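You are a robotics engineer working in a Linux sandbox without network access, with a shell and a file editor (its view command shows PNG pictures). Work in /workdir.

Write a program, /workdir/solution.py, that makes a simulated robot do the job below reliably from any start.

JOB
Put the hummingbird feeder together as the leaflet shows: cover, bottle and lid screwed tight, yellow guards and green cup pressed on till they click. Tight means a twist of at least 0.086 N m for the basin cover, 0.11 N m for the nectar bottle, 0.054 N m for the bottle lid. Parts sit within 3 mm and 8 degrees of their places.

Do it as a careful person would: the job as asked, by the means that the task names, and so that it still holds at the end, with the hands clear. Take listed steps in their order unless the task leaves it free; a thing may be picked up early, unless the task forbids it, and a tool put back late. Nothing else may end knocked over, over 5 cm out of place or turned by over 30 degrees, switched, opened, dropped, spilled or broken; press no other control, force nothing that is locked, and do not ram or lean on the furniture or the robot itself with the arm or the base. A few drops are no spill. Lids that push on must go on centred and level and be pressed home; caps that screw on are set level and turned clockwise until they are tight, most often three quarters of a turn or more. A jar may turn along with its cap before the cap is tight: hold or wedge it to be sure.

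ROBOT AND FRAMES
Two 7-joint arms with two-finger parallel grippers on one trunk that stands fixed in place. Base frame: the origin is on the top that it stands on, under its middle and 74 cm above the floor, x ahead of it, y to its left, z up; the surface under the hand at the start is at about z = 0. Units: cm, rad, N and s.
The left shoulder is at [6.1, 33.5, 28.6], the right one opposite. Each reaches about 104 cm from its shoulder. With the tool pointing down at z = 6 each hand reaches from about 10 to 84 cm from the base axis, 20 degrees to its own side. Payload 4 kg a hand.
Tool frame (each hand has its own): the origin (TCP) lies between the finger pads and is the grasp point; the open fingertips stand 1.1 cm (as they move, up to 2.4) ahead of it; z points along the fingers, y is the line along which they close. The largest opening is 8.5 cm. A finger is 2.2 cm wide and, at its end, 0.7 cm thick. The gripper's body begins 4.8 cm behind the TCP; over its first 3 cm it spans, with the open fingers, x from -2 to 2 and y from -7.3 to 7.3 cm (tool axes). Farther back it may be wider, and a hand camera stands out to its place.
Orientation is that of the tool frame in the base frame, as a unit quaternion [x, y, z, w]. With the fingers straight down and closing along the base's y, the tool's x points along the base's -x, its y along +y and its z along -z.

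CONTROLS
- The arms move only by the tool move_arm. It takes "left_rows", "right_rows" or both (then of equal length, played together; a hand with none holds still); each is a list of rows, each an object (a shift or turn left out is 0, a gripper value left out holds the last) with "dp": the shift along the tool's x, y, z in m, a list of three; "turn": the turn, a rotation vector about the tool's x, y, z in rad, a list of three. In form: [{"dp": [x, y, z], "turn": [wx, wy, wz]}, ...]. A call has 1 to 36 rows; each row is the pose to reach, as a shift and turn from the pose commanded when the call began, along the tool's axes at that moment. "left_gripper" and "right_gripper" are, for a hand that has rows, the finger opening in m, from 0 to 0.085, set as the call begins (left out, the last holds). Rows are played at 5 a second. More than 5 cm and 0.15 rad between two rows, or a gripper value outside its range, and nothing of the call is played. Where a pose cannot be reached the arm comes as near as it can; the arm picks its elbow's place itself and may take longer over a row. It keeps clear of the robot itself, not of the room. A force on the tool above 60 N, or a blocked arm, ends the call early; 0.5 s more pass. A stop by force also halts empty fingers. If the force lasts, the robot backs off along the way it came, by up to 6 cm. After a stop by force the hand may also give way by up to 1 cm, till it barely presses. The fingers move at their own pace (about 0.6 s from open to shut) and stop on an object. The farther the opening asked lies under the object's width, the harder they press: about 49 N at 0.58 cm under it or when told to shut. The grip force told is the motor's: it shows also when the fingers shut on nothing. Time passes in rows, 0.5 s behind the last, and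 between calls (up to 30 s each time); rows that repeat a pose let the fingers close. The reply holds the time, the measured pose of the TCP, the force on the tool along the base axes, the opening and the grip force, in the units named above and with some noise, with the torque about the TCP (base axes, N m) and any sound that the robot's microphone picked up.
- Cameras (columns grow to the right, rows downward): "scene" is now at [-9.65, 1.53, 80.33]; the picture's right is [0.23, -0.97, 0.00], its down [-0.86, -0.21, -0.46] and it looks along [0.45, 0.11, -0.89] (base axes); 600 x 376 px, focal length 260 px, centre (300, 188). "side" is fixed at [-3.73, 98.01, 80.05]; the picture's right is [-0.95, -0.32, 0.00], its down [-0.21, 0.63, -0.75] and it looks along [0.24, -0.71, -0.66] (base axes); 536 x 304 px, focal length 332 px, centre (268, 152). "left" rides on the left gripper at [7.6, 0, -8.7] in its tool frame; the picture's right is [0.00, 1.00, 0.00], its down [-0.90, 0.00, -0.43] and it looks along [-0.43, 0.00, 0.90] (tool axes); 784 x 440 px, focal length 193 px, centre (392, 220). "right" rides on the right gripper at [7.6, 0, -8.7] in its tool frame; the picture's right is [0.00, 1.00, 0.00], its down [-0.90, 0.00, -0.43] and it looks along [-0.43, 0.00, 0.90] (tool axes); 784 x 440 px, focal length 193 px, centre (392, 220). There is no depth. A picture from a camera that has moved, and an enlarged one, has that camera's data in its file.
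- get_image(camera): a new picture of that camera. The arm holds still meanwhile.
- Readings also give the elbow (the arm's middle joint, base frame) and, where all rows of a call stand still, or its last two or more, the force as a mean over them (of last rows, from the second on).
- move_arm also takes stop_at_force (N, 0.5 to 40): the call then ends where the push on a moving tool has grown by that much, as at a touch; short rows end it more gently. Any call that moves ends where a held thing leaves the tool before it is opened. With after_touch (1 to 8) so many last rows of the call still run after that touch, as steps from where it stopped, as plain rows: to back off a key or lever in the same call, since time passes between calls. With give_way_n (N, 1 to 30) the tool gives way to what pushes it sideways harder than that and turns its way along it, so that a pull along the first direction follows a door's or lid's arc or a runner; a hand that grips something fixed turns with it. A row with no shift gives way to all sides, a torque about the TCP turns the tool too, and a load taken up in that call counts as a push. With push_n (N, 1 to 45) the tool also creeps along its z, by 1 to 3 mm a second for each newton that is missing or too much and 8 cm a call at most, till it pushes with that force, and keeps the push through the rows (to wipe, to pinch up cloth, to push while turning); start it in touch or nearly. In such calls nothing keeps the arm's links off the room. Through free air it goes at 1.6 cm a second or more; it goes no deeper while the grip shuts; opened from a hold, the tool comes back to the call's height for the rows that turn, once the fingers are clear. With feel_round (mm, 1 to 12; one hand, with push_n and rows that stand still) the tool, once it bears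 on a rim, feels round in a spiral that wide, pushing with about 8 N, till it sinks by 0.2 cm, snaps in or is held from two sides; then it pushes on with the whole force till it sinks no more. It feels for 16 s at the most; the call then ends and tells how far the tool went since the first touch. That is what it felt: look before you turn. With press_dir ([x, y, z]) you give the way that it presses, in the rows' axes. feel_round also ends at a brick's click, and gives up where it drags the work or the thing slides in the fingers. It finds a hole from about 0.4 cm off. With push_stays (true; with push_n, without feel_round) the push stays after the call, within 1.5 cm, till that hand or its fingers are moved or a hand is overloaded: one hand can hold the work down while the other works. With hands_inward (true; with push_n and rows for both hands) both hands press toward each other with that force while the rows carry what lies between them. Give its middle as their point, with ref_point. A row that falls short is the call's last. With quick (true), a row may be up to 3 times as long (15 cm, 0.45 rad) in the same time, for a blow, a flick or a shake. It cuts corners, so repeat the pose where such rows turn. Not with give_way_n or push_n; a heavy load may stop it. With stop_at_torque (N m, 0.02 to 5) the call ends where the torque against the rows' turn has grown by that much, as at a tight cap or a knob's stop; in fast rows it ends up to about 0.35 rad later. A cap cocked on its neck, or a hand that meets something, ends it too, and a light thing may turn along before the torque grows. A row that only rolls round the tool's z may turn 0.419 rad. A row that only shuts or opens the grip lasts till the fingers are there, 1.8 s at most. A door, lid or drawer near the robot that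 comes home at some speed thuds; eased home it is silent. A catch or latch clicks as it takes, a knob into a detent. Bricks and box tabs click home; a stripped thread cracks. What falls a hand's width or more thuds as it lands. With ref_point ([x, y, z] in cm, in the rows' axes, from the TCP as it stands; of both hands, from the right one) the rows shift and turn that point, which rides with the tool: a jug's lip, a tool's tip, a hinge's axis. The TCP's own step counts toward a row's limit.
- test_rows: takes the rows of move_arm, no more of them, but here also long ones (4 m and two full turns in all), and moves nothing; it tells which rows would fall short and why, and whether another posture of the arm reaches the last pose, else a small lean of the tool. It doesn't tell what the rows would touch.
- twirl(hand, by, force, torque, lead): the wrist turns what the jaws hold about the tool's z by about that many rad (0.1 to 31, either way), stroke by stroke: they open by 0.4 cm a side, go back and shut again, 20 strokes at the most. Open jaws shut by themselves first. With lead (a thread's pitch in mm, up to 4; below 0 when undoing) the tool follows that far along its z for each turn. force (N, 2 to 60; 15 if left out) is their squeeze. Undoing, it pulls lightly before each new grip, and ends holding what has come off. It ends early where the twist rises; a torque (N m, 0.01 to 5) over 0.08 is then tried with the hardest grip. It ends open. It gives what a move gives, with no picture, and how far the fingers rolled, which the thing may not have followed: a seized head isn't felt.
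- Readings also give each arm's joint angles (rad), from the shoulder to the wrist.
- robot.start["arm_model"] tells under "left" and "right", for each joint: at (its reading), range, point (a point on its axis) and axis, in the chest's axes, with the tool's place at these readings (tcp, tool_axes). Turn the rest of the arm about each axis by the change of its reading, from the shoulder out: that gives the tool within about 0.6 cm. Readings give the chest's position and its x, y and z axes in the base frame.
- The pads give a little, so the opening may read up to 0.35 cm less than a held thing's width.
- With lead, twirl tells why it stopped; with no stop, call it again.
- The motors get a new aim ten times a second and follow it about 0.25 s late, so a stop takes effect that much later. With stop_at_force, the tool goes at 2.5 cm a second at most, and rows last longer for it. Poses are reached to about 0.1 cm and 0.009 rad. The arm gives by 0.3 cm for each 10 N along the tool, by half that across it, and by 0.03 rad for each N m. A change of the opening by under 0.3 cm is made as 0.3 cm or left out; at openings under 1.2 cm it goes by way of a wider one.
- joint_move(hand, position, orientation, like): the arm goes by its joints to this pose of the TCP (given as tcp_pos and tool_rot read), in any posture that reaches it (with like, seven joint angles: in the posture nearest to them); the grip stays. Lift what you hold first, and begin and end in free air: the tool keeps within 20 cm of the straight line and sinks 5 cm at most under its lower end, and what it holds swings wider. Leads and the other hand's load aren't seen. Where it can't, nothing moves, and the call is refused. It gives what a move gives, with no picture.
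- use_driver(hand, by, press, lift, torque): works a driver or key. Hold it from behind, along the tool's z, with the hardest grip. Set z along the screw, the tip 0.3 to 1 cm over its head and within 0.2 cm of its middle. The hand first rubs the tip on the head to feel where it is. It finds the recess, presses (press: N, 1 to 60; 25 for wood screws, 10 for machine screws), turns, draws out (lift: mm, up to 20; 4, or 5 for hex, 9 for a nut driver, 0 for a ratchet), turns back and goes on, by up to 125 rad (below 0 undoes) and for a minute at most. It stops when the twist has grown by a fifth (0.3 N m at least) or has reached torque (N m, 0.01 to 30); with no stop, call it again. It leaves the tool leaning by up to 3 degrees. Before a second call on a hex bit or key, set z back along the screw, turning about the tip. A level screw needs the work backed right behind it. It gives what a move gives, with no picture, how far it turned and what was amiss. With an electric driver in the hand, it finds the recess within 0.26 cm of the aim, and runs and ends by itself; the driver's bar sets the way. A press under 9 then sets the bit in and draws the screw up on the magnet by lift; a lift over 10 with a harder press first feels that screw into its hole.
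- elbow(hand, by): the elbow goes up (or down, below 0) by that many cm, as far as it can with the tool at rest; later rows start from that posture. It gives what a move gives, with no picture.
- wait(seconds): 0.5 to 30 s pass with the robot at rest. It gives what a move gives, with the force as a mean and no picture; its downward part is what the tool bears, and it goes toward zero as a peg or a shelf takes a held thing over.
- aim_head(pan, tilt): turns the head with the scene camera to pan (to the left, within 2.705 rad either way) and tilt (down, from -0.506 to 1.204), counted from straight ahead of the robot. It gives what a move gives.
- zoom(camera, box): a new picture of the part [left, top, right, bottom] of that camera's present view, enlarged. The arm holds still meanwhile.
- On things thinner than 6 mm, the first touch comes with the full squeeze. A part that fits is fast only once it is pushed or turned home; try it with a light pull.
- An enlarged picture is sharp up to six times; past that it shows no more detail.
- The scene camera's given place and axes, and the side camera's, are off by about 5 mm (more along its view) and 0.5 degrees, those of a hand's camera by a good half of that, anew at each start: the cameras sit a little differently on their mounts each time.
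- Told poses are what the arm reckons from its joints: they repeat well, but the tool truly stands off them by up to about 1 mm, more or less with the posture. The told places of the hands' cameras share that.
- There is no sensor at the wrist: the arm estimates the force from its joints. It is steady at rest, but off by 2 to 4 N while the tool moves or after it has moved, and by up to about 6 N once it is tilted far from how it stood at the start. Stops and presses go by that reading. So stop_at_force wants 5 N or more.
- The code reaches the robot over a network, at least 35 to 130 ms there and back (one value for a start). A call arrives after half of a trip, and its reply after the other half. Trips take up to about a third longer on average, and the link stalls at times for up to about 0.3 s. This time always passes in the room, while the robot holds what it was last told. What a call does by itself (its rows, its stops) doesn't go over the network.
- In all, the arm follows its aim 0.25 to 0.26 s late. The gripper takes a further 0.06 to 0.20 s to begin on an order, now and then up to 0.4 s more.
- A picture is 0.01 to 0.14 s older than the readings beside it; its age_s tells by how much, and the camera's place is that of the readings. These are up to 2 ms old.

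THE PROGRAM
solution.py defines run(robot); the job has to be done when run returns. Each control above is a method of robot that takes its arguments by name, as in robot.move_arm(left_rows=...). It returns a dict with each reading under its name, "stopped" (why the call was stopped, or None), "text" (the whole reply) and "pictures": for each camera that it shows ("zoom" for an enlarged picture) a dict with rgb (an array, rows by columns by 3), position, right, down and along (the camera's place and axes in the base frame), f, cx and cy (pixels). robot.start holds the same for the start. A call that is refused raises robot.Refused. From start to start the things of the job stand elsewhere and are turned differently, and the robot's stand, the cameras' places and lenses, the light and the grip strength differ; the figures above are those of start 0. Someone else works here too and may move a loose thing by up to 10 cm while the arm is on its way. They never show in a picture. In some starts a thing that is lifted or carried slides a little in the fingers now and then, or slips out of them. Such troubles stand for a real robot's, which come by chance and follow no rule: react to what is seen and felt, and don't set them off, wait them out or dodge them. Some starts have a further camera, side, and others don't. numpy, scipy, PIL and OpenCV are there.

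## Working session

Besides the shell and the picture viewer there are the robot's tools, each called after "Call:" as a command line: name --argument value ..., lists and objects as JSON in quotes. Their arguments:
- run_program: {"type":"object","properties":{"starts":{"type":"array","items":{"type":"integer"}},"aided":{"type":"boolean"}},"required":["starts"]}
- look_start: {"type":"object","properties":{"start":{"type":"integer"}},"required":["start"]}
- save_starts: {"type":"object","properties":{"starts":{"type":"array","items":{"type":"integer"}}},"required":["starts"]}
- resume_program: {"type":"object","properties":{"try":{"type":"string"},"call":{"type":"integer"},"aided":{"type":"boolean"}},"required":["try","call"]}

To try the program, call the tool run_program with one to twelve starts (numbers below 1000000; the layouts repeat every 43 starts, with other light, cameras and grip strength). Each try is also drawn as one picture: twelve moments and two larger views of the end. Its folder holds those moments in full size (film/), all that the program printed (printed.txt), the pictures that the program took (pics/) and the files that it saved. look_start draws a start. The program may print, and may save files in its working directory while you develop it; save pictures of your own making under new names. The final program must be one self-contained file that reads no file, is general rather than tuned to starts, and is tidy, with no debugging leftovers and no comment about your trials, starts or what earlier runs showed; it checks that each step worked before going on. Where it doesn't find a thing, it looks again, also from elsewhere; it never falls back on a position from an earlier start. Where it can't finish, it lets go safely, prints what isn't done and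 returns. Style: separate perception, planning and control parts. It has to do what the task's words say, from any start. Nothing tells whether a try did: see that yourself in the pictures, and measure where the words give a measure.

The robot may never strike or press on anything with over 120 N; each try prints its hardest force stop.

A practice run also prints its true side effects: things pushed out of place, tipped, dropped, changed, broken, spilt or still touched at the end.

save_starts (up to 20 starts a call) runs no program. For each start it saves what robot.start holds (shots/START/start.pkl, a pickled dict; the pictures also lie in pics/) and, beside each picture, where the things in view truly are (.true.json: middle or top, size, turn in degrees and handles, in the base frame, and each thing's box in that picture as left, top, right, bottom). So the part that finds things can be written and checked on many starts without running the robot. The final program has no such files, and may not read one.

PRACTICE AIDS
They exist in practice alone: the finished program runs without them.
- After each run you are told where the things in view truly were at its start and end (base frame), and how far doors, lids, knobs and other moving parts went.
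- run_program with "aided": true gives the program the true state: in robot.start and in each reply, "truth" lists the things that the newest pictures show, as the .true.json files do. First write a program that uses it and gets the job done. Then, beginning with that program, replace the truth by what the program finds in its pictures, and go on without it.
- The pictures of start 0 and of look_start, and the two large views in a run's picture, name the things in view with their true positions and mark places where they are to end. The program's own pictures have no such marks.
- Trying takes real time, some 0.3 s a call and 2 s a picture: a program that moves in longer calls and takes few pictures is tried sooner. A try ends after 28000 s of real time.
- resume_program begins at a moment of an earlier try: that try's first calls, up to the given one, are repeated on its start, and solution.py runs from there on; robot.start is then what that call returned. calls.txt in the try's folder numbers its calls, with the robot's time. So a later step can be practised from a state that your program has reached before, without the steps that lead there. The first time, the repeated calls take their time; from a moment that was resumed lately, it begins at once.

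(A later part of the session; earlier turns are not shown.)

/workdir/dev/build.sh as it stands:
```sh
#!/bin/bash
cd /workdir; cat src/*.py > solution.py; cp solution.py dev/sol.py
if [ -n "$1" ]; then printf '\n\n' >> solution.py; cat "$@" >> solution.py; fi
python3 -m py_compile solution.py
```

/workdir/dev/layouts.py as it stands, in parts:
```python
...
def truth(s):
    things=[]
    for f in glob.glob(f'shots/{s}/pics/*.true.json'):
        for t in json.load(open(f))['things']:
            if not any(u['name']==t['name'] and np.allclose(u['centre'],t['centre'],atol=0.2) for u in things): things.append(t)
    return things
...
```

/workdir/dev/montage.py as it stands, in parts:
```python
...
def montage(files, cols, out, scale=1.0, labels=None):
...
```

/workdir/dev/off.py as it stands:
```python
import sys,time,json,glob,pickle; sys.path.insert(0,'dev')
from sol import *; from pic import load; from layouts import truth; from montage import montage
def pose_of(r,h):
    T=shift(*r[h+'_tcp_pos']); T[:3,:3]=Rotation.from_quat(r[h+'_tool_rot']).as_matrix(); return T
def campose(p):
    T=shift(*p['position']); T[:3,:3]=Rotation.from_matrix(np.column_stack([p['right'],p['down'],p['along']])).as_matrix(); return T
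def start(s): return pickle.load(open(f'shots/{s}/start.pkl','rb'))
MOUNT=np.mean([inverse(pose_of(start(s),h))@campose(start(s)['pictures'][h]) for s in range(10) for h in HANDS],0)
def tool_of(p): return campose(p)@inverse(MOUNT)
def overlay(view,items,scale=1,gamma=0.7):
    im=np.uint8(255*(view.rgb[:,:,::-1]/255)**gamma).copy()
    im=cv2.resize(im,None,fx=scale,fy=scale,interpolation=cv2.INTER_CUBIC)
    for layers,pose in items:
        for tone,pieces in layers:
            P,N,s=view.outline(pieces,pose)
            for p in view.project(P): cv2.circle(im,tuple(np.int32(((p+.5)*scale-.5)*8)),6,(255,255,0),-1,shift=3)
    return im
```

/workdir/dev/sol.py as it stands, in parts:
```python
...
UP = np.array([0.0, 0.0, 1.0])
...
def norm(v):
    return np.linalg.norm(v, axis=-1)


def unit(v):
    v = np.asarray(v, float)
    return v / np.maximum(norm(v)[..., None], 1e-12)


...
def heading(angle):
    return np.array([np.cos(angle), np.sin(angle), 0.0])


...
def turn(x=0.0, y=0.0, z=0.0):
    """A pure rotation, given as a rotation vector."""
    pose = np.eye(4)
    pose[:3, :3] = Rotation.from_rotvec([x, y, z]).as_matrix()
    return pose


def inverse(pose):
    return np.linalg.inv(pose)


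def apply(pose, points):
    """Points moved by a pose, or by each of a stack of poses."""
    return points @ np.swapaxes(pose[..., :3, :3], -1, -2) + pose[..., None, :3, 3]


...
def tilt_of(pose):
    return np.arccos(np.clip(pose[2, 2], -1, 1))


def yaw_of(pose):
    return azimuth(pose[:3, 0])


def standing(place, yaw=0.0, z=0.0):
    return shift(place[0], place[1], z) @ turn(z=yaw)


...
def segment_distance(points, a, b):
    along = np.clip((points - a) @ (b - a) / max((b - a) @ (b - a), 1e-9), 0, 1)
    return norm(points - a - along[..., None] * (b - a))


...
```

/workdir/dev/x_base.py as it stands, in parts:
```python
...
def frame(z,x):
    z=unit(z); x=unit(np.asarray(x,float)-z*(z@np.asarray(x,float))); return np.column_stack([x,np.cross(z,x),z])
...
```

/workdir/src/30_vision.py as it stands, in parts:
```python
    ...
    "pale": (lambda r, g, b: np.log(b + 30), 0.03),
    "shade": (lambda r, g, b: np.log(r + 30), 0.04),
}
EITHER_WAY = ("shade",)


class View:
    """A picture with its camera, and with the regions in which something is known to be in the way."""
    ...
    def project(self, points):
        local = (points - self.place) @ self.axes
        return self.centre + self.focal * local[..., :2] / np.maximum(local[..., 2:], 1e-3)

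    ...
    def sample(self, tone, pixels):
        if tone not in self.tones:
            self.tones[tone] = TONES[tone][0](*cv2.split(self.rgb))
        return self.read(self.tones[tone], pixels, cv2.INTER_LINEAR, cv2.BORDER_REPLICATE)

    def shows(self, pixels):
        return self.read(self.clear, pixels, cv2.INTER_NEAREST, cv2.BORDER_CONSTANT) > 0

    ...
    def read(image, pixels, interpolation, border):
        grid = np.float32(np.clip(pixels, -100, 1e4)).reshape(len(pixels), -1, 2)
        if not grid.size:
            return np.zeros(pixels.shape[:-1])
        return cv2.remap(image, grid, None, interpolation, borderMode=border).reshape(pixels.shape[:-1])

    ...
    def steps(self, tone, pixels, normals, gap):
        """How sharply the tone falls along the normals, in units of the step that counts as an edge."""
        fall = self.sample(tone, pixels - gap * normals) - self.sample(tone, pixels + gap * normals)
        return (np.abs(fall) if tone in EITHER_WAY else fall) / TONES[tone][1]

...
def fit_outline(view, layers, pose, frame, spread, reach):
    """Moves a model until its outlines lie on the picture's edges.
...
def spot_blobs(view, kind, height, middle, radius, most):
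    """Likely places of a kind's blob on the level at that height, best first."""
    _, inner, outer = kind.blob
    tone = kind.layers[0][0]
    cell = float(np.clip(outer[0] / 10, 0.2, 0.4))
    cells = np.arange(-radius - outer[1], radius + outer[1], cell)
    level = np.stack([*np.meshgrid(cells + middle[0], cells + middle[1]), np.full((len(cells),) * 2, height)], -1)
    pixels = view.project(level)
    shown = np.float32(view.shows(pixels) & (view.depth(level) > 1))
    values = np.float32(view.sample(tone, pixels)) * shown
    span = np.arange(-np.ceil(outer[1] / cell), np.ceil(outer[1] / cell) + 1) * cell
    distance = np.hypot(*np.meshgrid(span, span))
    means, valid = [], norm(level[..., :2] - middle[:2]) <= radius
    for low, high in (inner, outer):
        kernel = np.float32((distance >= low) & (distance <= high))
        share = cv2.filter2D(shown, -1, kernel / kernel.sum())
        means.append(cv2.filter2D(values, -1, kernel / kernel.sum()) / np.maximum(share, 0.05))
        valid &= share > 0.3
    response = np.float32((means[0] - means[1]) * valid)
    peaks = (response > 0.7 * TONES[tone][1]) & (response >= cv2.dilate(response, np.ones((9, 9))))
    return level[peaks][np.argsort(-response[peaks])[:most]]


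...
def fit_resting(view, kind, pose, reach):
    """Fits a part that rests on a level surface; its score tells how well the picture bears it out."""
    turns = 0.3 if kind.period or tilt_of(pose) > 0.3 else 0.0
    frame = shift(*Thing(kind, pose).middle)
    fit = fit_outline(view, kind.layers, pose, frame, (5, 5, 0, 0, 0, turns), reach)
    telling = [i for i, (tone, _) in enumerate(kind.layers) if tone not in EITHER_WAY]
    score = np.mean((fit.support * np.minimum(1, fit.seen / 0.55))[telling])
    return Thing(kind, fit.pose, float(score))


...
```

View /workdir/view/m.png

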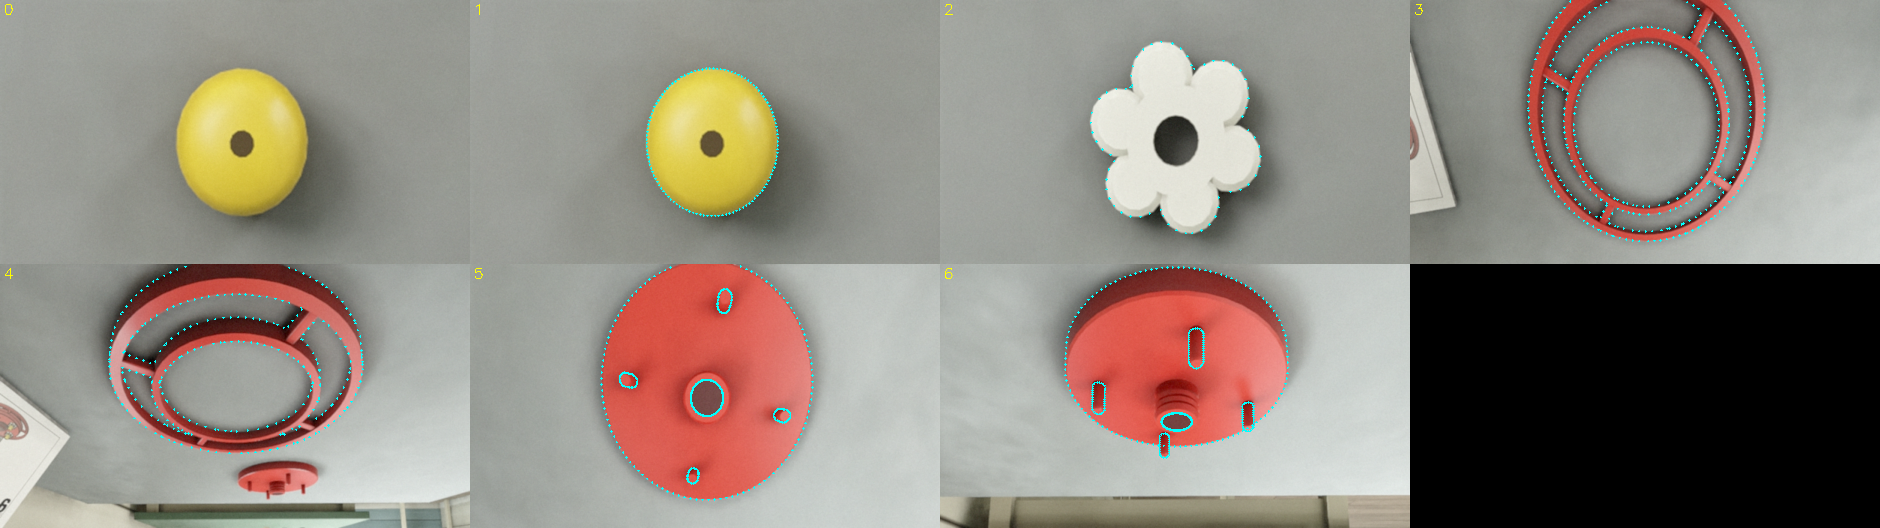

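```bash
cd /workdir
cat > src/20_parts.py <<'E'
# ======================================================================================
# What the parts and the gripper look like
# ======================================================================================

def lathe(*profile, at=(0.0, 0.0, 0.0), sides=64):
    """Corner points of a convex solid of revolution with the given (radius, height) profile."""
    around = np.array([heading(a) for a in np.arange(sides) * 2 * np.pi / sides])
    return np.vstack([radius * around + height * UP for radius, height in profile]) + at


def box(xs, ys, zs):
    return np.array([(x, y, z) for x in xs for y in ys for z in zs], float)


def repeated(piece, times):
    return [apply(turn(z=2 * np.pi * i / times), piece) for i in range(times)]


def hoop(inner, outer, bottom, top, sides=40):
    """A ring as convex segments."""
    return repeated(np.array([r * heading(a) + z * UP for r in (inner, outer) for z in (bottom, top)
                              for a in (0, 2 * np.pi / sides)]), sides)


@dataclass(eq=False)
class Kind:
    """A kind of part.

    layers: (tone, convex pieces) whose outlines show in that tone of a picture.
    solids: (inner radius, outer radius, bottom, top) of rings that enclose it.
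    blob: its most telling spot: (height on the axis, radii that have the first layer's tone,
        radii that lack it).
    grip: (radius, height, width, lowest fingertip height) of the place where it is held upright.
    seat: the height of its underside in the finished feeder.
    period: the turn after which it looks the same, 0 if it is round.
    rests: the (tilt, height of the origin) in which it may lie on the table.
    """
    name: str
    layers: list
    solids: list
    blob: tuple
    grip: tuple = ()
    seat: float = 0.0
    period: float = 0.0
    rests: tuple = ((0.0, 0.0),)
    count: int = 1

    @property
    def radius(self):
        return max(solid[1] for solid in self.solids)

    @property
    def height(self):
        return max(solid[3] for solid in self.solids)

    @property
    def pieces(self):
        return [piece for _, pieces in self.layers for piece in pieces]

    @property
    def surface(self):
        """Points all over its outside."""
        return np.vstack([lathe(*[(outer, z) for z in np.linspace(bottom, top, 2 + int((top - bottom) / 3))],
                                sides=6 + int(2 * outer)) for _, outer, bottom, top in self.solids])


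PORT_RADIUS, PORT_TIP, NECK_TIP, RIDGE_TOP = 4.4, 2.85, 2.9, 1.3
FLANGE = lathe((6.2, 1.5), (6.2, 1.6))
PORT = lathe((0.32, 1.2), (0.32, 2.68), (0.2, 2.82), at=(PORT_RADIUS, 0, 0), sides=16)

BASIN = Kind(
    "feeder basin",
    [("red", [lathe((4.2, 0), (5.25, 1.5), (5.25, 3.4)), FLANGE]), ("gleam", hoop(4.95, 5.25, 3.4, 3.4))],
    [(0, 6.2, 0, 1.6), (4.9, 5.3, 0, 3.4)], (1.7, (0, 5), (7, 8)), grip=(5.1, 2.7, 0.35, 1.9))
RING = Kind(
    "perch ring",
    [("red", hoop(8.1, 8.7, 0, 1) + hoop(5.7, 6.16, 0, 1)),
     ("red", repeated(box((6.2, 8.1), (-0.33, 0.33), (0.3, 0.7)), 4))],
    [(8.1, 8.7, 0, 1), (5.7, 6.2, 0, 1)], (0.5, (8, 8.8), (9.6, 10.6)), grip=(8.38, 0.6, 0.7, 0.15),
    seat=1.6, period=np.pi / 2)
COVER = Kind(
    "basin cover",
    [("red", [lathe((6.15, 0), (6.15, 1.05), (6.05, 1.15))]), ("dark", [lathe((0.87, NECK_TIP))]),
     ("shade", repeated(PORT, 4))],
    [(0, 6.15, 0, 1.2), (0, 1.3, 0, NECK_TIP)], (0.7, (1.5, 5.5), (6.8, 7.8)), grip=(0, 2.2, 2.6, 1.45),
    seat=2.58, period=np.pi / 2)
FLOWER = Kind(
    "port flower",
    [("white", [lathe((1.1, 0.75))] + repeated(lathe((0.52, 0.75), at=(0.96, 0, 0), sides=20), 6))],
    [(0, 1.5, 0, 0.8)], (0.7, (0.5, 1.2), (1.9, 2.5)), grip=(0, 0.45, 2.72, 0.1),
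    seat=3.8, period=np.pi / 3, count=4)
GUARD = Kind(
    "bee guard",
    [("yellow", [lathe((0.745, 0), (0.745, 1.08), (0.7, 1.17), (0.53, 1.35), (0.15, 1.4), sides=32)])],
    [(0, 0.75, 0, 1.4)], (0.7, (0, 0.55), (1.3, 1.9)), grip=(0, 0.6, 1.48, 0.25), seat=4.6, count=4)
SEAL = Kind(
    "seal ring",
    [("dark", hoop(1.365, 2, 0, 0.39, sides=32))],
    [(0, 2, 0, 0.4)], (0.2, (1.35, 2), (2.3, 2.7)), grip=(0, 0.2, 3.1, -0.4),
    seat=3.8, rests=((0.0, RIDGE_TOP), (0.0, 0.0)))
BLOCK = Kind(
    "drying block",
    [("wood", [box((-3, 3), (-2.5, 2.5), (0, 0.5)), box((-0.5, 0.5), (-2.5, 2.5), (0.5, RIDGE_TOP))])],
    [(0, 3.9, 0, 0.5), (0, 1, 0, RIDGE_TOP)], (0.5, (0, 2.8), (4.3, 5.3)), period=np.pi)
BOTTLE = Kind(
    "nectar bottle",
    [("red", [lathe((1.97, 0), (1.97, 1.55))]), ("pale", [lathe((1.87, 1.55), (2.55, 3.4), (2.55, 12.5))])],
    [(0, 2, 0, 1.5), (0, 2.6, 1.5, 12.5)], (0.8, (0, 1.1), (3, 3.8)), grip=(0, 11.5, 5.12, 10.2),
    seat=4.2, rests=((np.pi / 2, 2.6), (0.0, 0.0)))
LID = Kind(
    "bottle lid",
    [("red", [lathe((3, 0), (3, 1.16), (2.8, 1.27)), lathe((0.375, 1.4), (0.375, 2.4), sides=16)])],
    [(0, 3, 0, 1.4), (0, 0.4, 0, 2.4)], (0.7, (0, 2.5), (3.7, 4.5)), grip=(0, 0.8, 5.93, 0.2), seat=15.8)
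MOAT = Kind(
    "ant moat",
    [("green", [lathe((1.68, 0), (1.68, 1)), lathe((2.06, 1), (2.06, 1.3), (2.5, 3.6)),
                lathe((0.4, 3.6), (0.4, 4.7), (0.2, 6.5), sides=12)])],
    [(0, 2.5, 0, 3.6), (0, 1, 0, 6.6)], (2.2, (0, 1.7), (3.6, 4.4)), grip=(0, 3.3, 4.97, 2.1),
    seat=17.2, rests=((np.radians(81), 1.88), (0.0, 0.0)))
KINDS = (COVER, RING, BASIN, LID, BOTTLE, MOAT, BLOCK, SEAL, FLOWER, GUARD)

# The leaflet's frame lies in the middle of its foot line, with x toward its prop.
LEAFLET_HALF_WIDTH, LEAFLET_DEPTH = 21.0, 19.3
LEAFLET_RISE = np.array([13.4, 0.0, 26.5])
LEAFLET_FOOT = box((0, LEAFLET_DEPTH), (-LEAFLET_HALF_WIDTH, LEAFLET_HALF_WIDTH), (0,))
LEAFLET_FACE = np.vstack([LEAFLET_FOOT[:2], LEAFLET_FOOT[:2] + LEAFLET_RISE])


@dataclass(eq=False)
class Thing:
    kind: Kind
    pose: np.ndarray
    score: float = 1.0

    @property
    def place(self):
        return self.pose[:3, 3]

    @property
    def middle(self):
        return self.place + self.pose[:3, 2] * self.kind.height / 2

    @property
    def upright(self):
        return tilt_of(self.pose) < 0.3

    @property
    def top(self):
        return apply(self.pose, self.kind.surface)[:, 2].max()

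    def distance(self, points):
        local = apply(inverse(self.pose), points)
        radius, height = norm(local[..., :2]), local[..., 2]
        gaps = []
        for inner, outer, bottom, top in self.kind.solids:
            across = np.maximum(radius - outer, inner - radius if inner else -np.inf)
            along = np.maximum(bottom - height, height - top)
            gaps.append(np.hypot(np.maximum(across, 0), np.maximum(along, 0))
                        + np.minimum(np.maximum(across, along), 0))
        return np.min(gaps, axis=0)

    def floor_distance(self, places):
        """The distance from its footprint, seen from above."""
        inset = self.pose[:3, 2] * min(self.kind.radius, self.kind.height / 2) * 0.6
        ends = self.place + inset, self.place + self.pose[:3, 2] * self.kind.height - inset
        return segment_distance(places[..., :2], ends[0][:2], ends[1][:2]) - self.kind.radius


PAD_HALF_WIDTH = 1.1
FULL_OPENING = 8.5


def tip_reach(opening):
    """How far the fingertips stand ahead of the TCP; the fingers swing on 5.715 cm links."""
    return 2.44 - 5.715 + np.sqrt(5.715 ** 2 - (opening / 2 - 0.55) ** 2)


def pad_linings(opening):
    """The dark rubber on the two pads, in the tool frame."""
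    tip = tip_reach(opening)
    edge = [(PAD_HALF_WIDTH - 0.5 + 0.5 * np.cos(a), tip - 0.5 + 0.5 * np.sin(a)) for a in np.linspace(0, np.pi / 2, 5)]
    return repeated(np.array([(side * x, opening / 2 + y, z) for x, z in edge + [(PAD_HALF_WIDTH, tip - 3.75)]
                              for side in (-1, 1) for y in (0.03, 0.17)]), 2)


def gripper_pieces(opening):
    """All of the gripper that its own camera sees, in the tool frame."""
    tip, half, across = tip_reach(opening), opening / 2, (-PAD_HALF_WIDTH, PAD_HALF_WIDTH)
    pad = box(across, (half, half + 0.76), (tip - 3.75, tip))
    back = box(across, (half + 0.7, half + 1.35), (tip - 3.9, tip - 0.6))
    links = np.vstack([box((-1.5, 1.5), (half, half + 3.4), (tip - 3.8, tip - 5)), box((-2, 2), (0.6, 7.2), (-9.3,))])
    return repeated(pad, 2) + repeated(back, 2) + repeated(links, 2) + [box((-2, 2), (-3.2, 3.2), (-9.3, -4.9))]


def finger_spheres(opening):
    """Rows of (x, y, z, radius) in the tool frame that cover the two fingers."""
    tip, half = tip_reach(opening), opening / 2
    one = [(x, half + 0.36, tip - 0.36, 0.36) for x in (-0.74, 0, 0.74)]
    one += [(x, half + 0.68, tip - back, 0.68) for x in (-0.45, 0.45) for back in (1.2, 2.3, 3.4)]
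    return np.vstack([one, np.multiply(one, (1, -1, 1, 1))])


def hand_spheres(opening):
    """Rows of (x, y, z, radius) in the tool frame that cover the gripper's body, camera and wrist."""
    tip, half = tip_reach(opening), opening / 2
    one = [(0, half + 1.9, tip - 5.4, 1.5), (0, 4.2 + half / 2.6, tip - 7.6, 1.7), (0, 5.4, tip - 9.8, 1.8),
           (0, 1.8, -7.4, 2.6), (6, 3, -15.3, 2.6)]
    middle = [(0, 0, -11.8, 4.1), (8, 0, -10.1, 2.2), (5, 0, -12, 1.5), (-4.4, 0, -10.3, 2.3),
              (0, 0, -17, 4.8), (0, 0, -23, 4.8)]
    return np.vstack([one, np.multiply(one, (1, -1, 1, 1)), middle])


E
python3 - <<'E'
s=open('/workdir/src/30_vision.py').read()
s=s.replace('''    "shade": (lambda r, g, b: np.log(r + 30), 0.04),
}
EITHER_WAY = ("shade",)
''','''    "gleam": (lambda r, g, b: np.log(r + 30), 0.06),
    "shade": (lambda r, g, b: np.log(r + 30), 0.04),
}
# Outlines that only the light draws: they help a fit but prove nothing. A shade may fall either way.
LIGHT_TONES = ("gleam", "shade")
''')
s=s.replace('np.abs(fall) if tone in EITHER_WAY else fall','np.abs(fall) if tone == "shade" else fall').replace('if tone not in EITHER_WAY]','if tone not in LIGHT_TONES]')
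s=s.replace('''        valid &= share > 0.3''','''        valid &= share > 0.2''')
s=s.rstrip()+'''


def find_leaflet(view, reach):
    """The pose of the leaflet: a light, printed rectangle that leans back from the table."""
    along, margin = np.linspace(0.06, 0.94, 9), 0.035
    rim = [[(t, 0 + d) for t in along] + [(t, 1 - d) for t in along] + [(0 + d, t) for t in along]
           + [(1 - d, t) for t in along] for d in (margin, -margin)]
    sheet = [(u, v) for u in along for v in along]
    corner, across = LEAFLET_FACE[0], LEAFLET_FACE[1] - LEAFLET_FACE[0]
    inside, outside, sheet = (corner + np.array(uv) @ [across, LEAFLET_RISE] for uv in (*rim, sheet))
    cells = np.arange(-reach, reach, 1.5)
    places = np.stack([*np.meshgrid(cells, cells), np.zeros((len(cells),) * 2)], -1).reshape(-1, 3)
    places = places[(norm(places) < reach) & view.shows(view.project(places))]
    candidates = []
    for yaw in np.arange(0, 2 * np.pi, np.pi / 36):
        facing = places[unit(places - view.place)[:, :2] @ heading(yaw)[:2] > 0.1]
        if len(facing):
            pixels = [view.project(facing[:, None] + apply(turn(z=yaw), probe)) for probe in (inside, outside)]
            fall = np.tanh(4 * (view.sample("white", pixels[0]) - view.sample("white", pixels[1])))
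            match = (fall * view.shows(pixels[0]) * view.shows(pixels[1])).mean(axis=1)
            candidates += [(match[i], standing(facing[i], yaw)) for i in np.argsort(match)[-8:]]
    best, best_match = None, 0.3
    for match, pose in candidates:
        pixels = view.project(apply(pose, sheet))
        red = view.sample("red", pixels)
        if match > best_match and 0.03 < np.mean(red > np.median(red) + 0.15) < 0.4:
            best, best_match = pose, match
    if best is None:
        return None
    return fit_outline(view, [("white", [LEAFLET_FACE])], best, best, (2, 2, 0, 0, 0, 0.1), 1.5).pose


'''
open('/workdir/src/30_vision.py','w').write(s)
E
dev/build.sh; cat > dev/t_leaf.py <<'E'
import sys; sys.path.insert(0,'dev')
from off import *
ims=[]
for s in range(43):
    v=View(start(s)['pictures']['scene']); t0=time.time(); p=find_leaflet(v,95); dt=time.time()-t0
    t=[t for t in truth(s) if t['name']=='leaflet']
    if p is None: print(s,'none',end='; '); ims.append(overlay(v,[],.5)); continue
    if t:
        t=t[0]; T=standing(t['centre'],np.radians(t['yaw']+90)); e=inverse(T)@p
        print(s,e[:2,3].round(1),round(np.degrees(yaw_of(e))),end='; ')
    ims.append(overlay(v,[([('',[LEAFLET_FACE])],p)],.5))
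print(dt); montage(ims,6,'view/m.png')
E
python3 dev/t_leaf.py
```

```text
0 [-8.4  0.3] 0; 1 [-25.3  -5.7] 8; 2 [-9.6 -0.4] 0; 3 [-9.5 -0.8] 1; 4 [-8.9 -0.4] 0; 7 [-11.7  15.4] 8; 9 [-9.7 -0. ] 1; 11 [-20.1 -11.8] 105; 12 [-9.6  0.7] 0; 13 [-11.1   0.2] 1; 14 [-9.9 -0.2] 1; 15 [-9.5  0. ] 0; 16 [-26.7   3.5] 22; 17 [ -9.5 -18. ] 135; 18 [-44.8  -3.8] 91; 20 [-9.5  0.3] 0; 21 [-8.7 -1.1] 0; 23 [-39.3 -10.9] 91; 25 [-9.8  1.5] 1; 26 [-10.1  -0.4] 0; 28 [-10.2  -0.2] 1; 29 [-9.1 -0.8] 0; 30 [-8.8  0. ] 0; 31 [-9.4 -1.2] 0; 32 [-7.9 -0.3] 1; 35 [-9.6 11.6] 3; 36 [-8.9 -1. ] -2; 38 [-9.  -1.8] -1; 42 [-25.9  -4.4] 90; 0.7445247173309326
```

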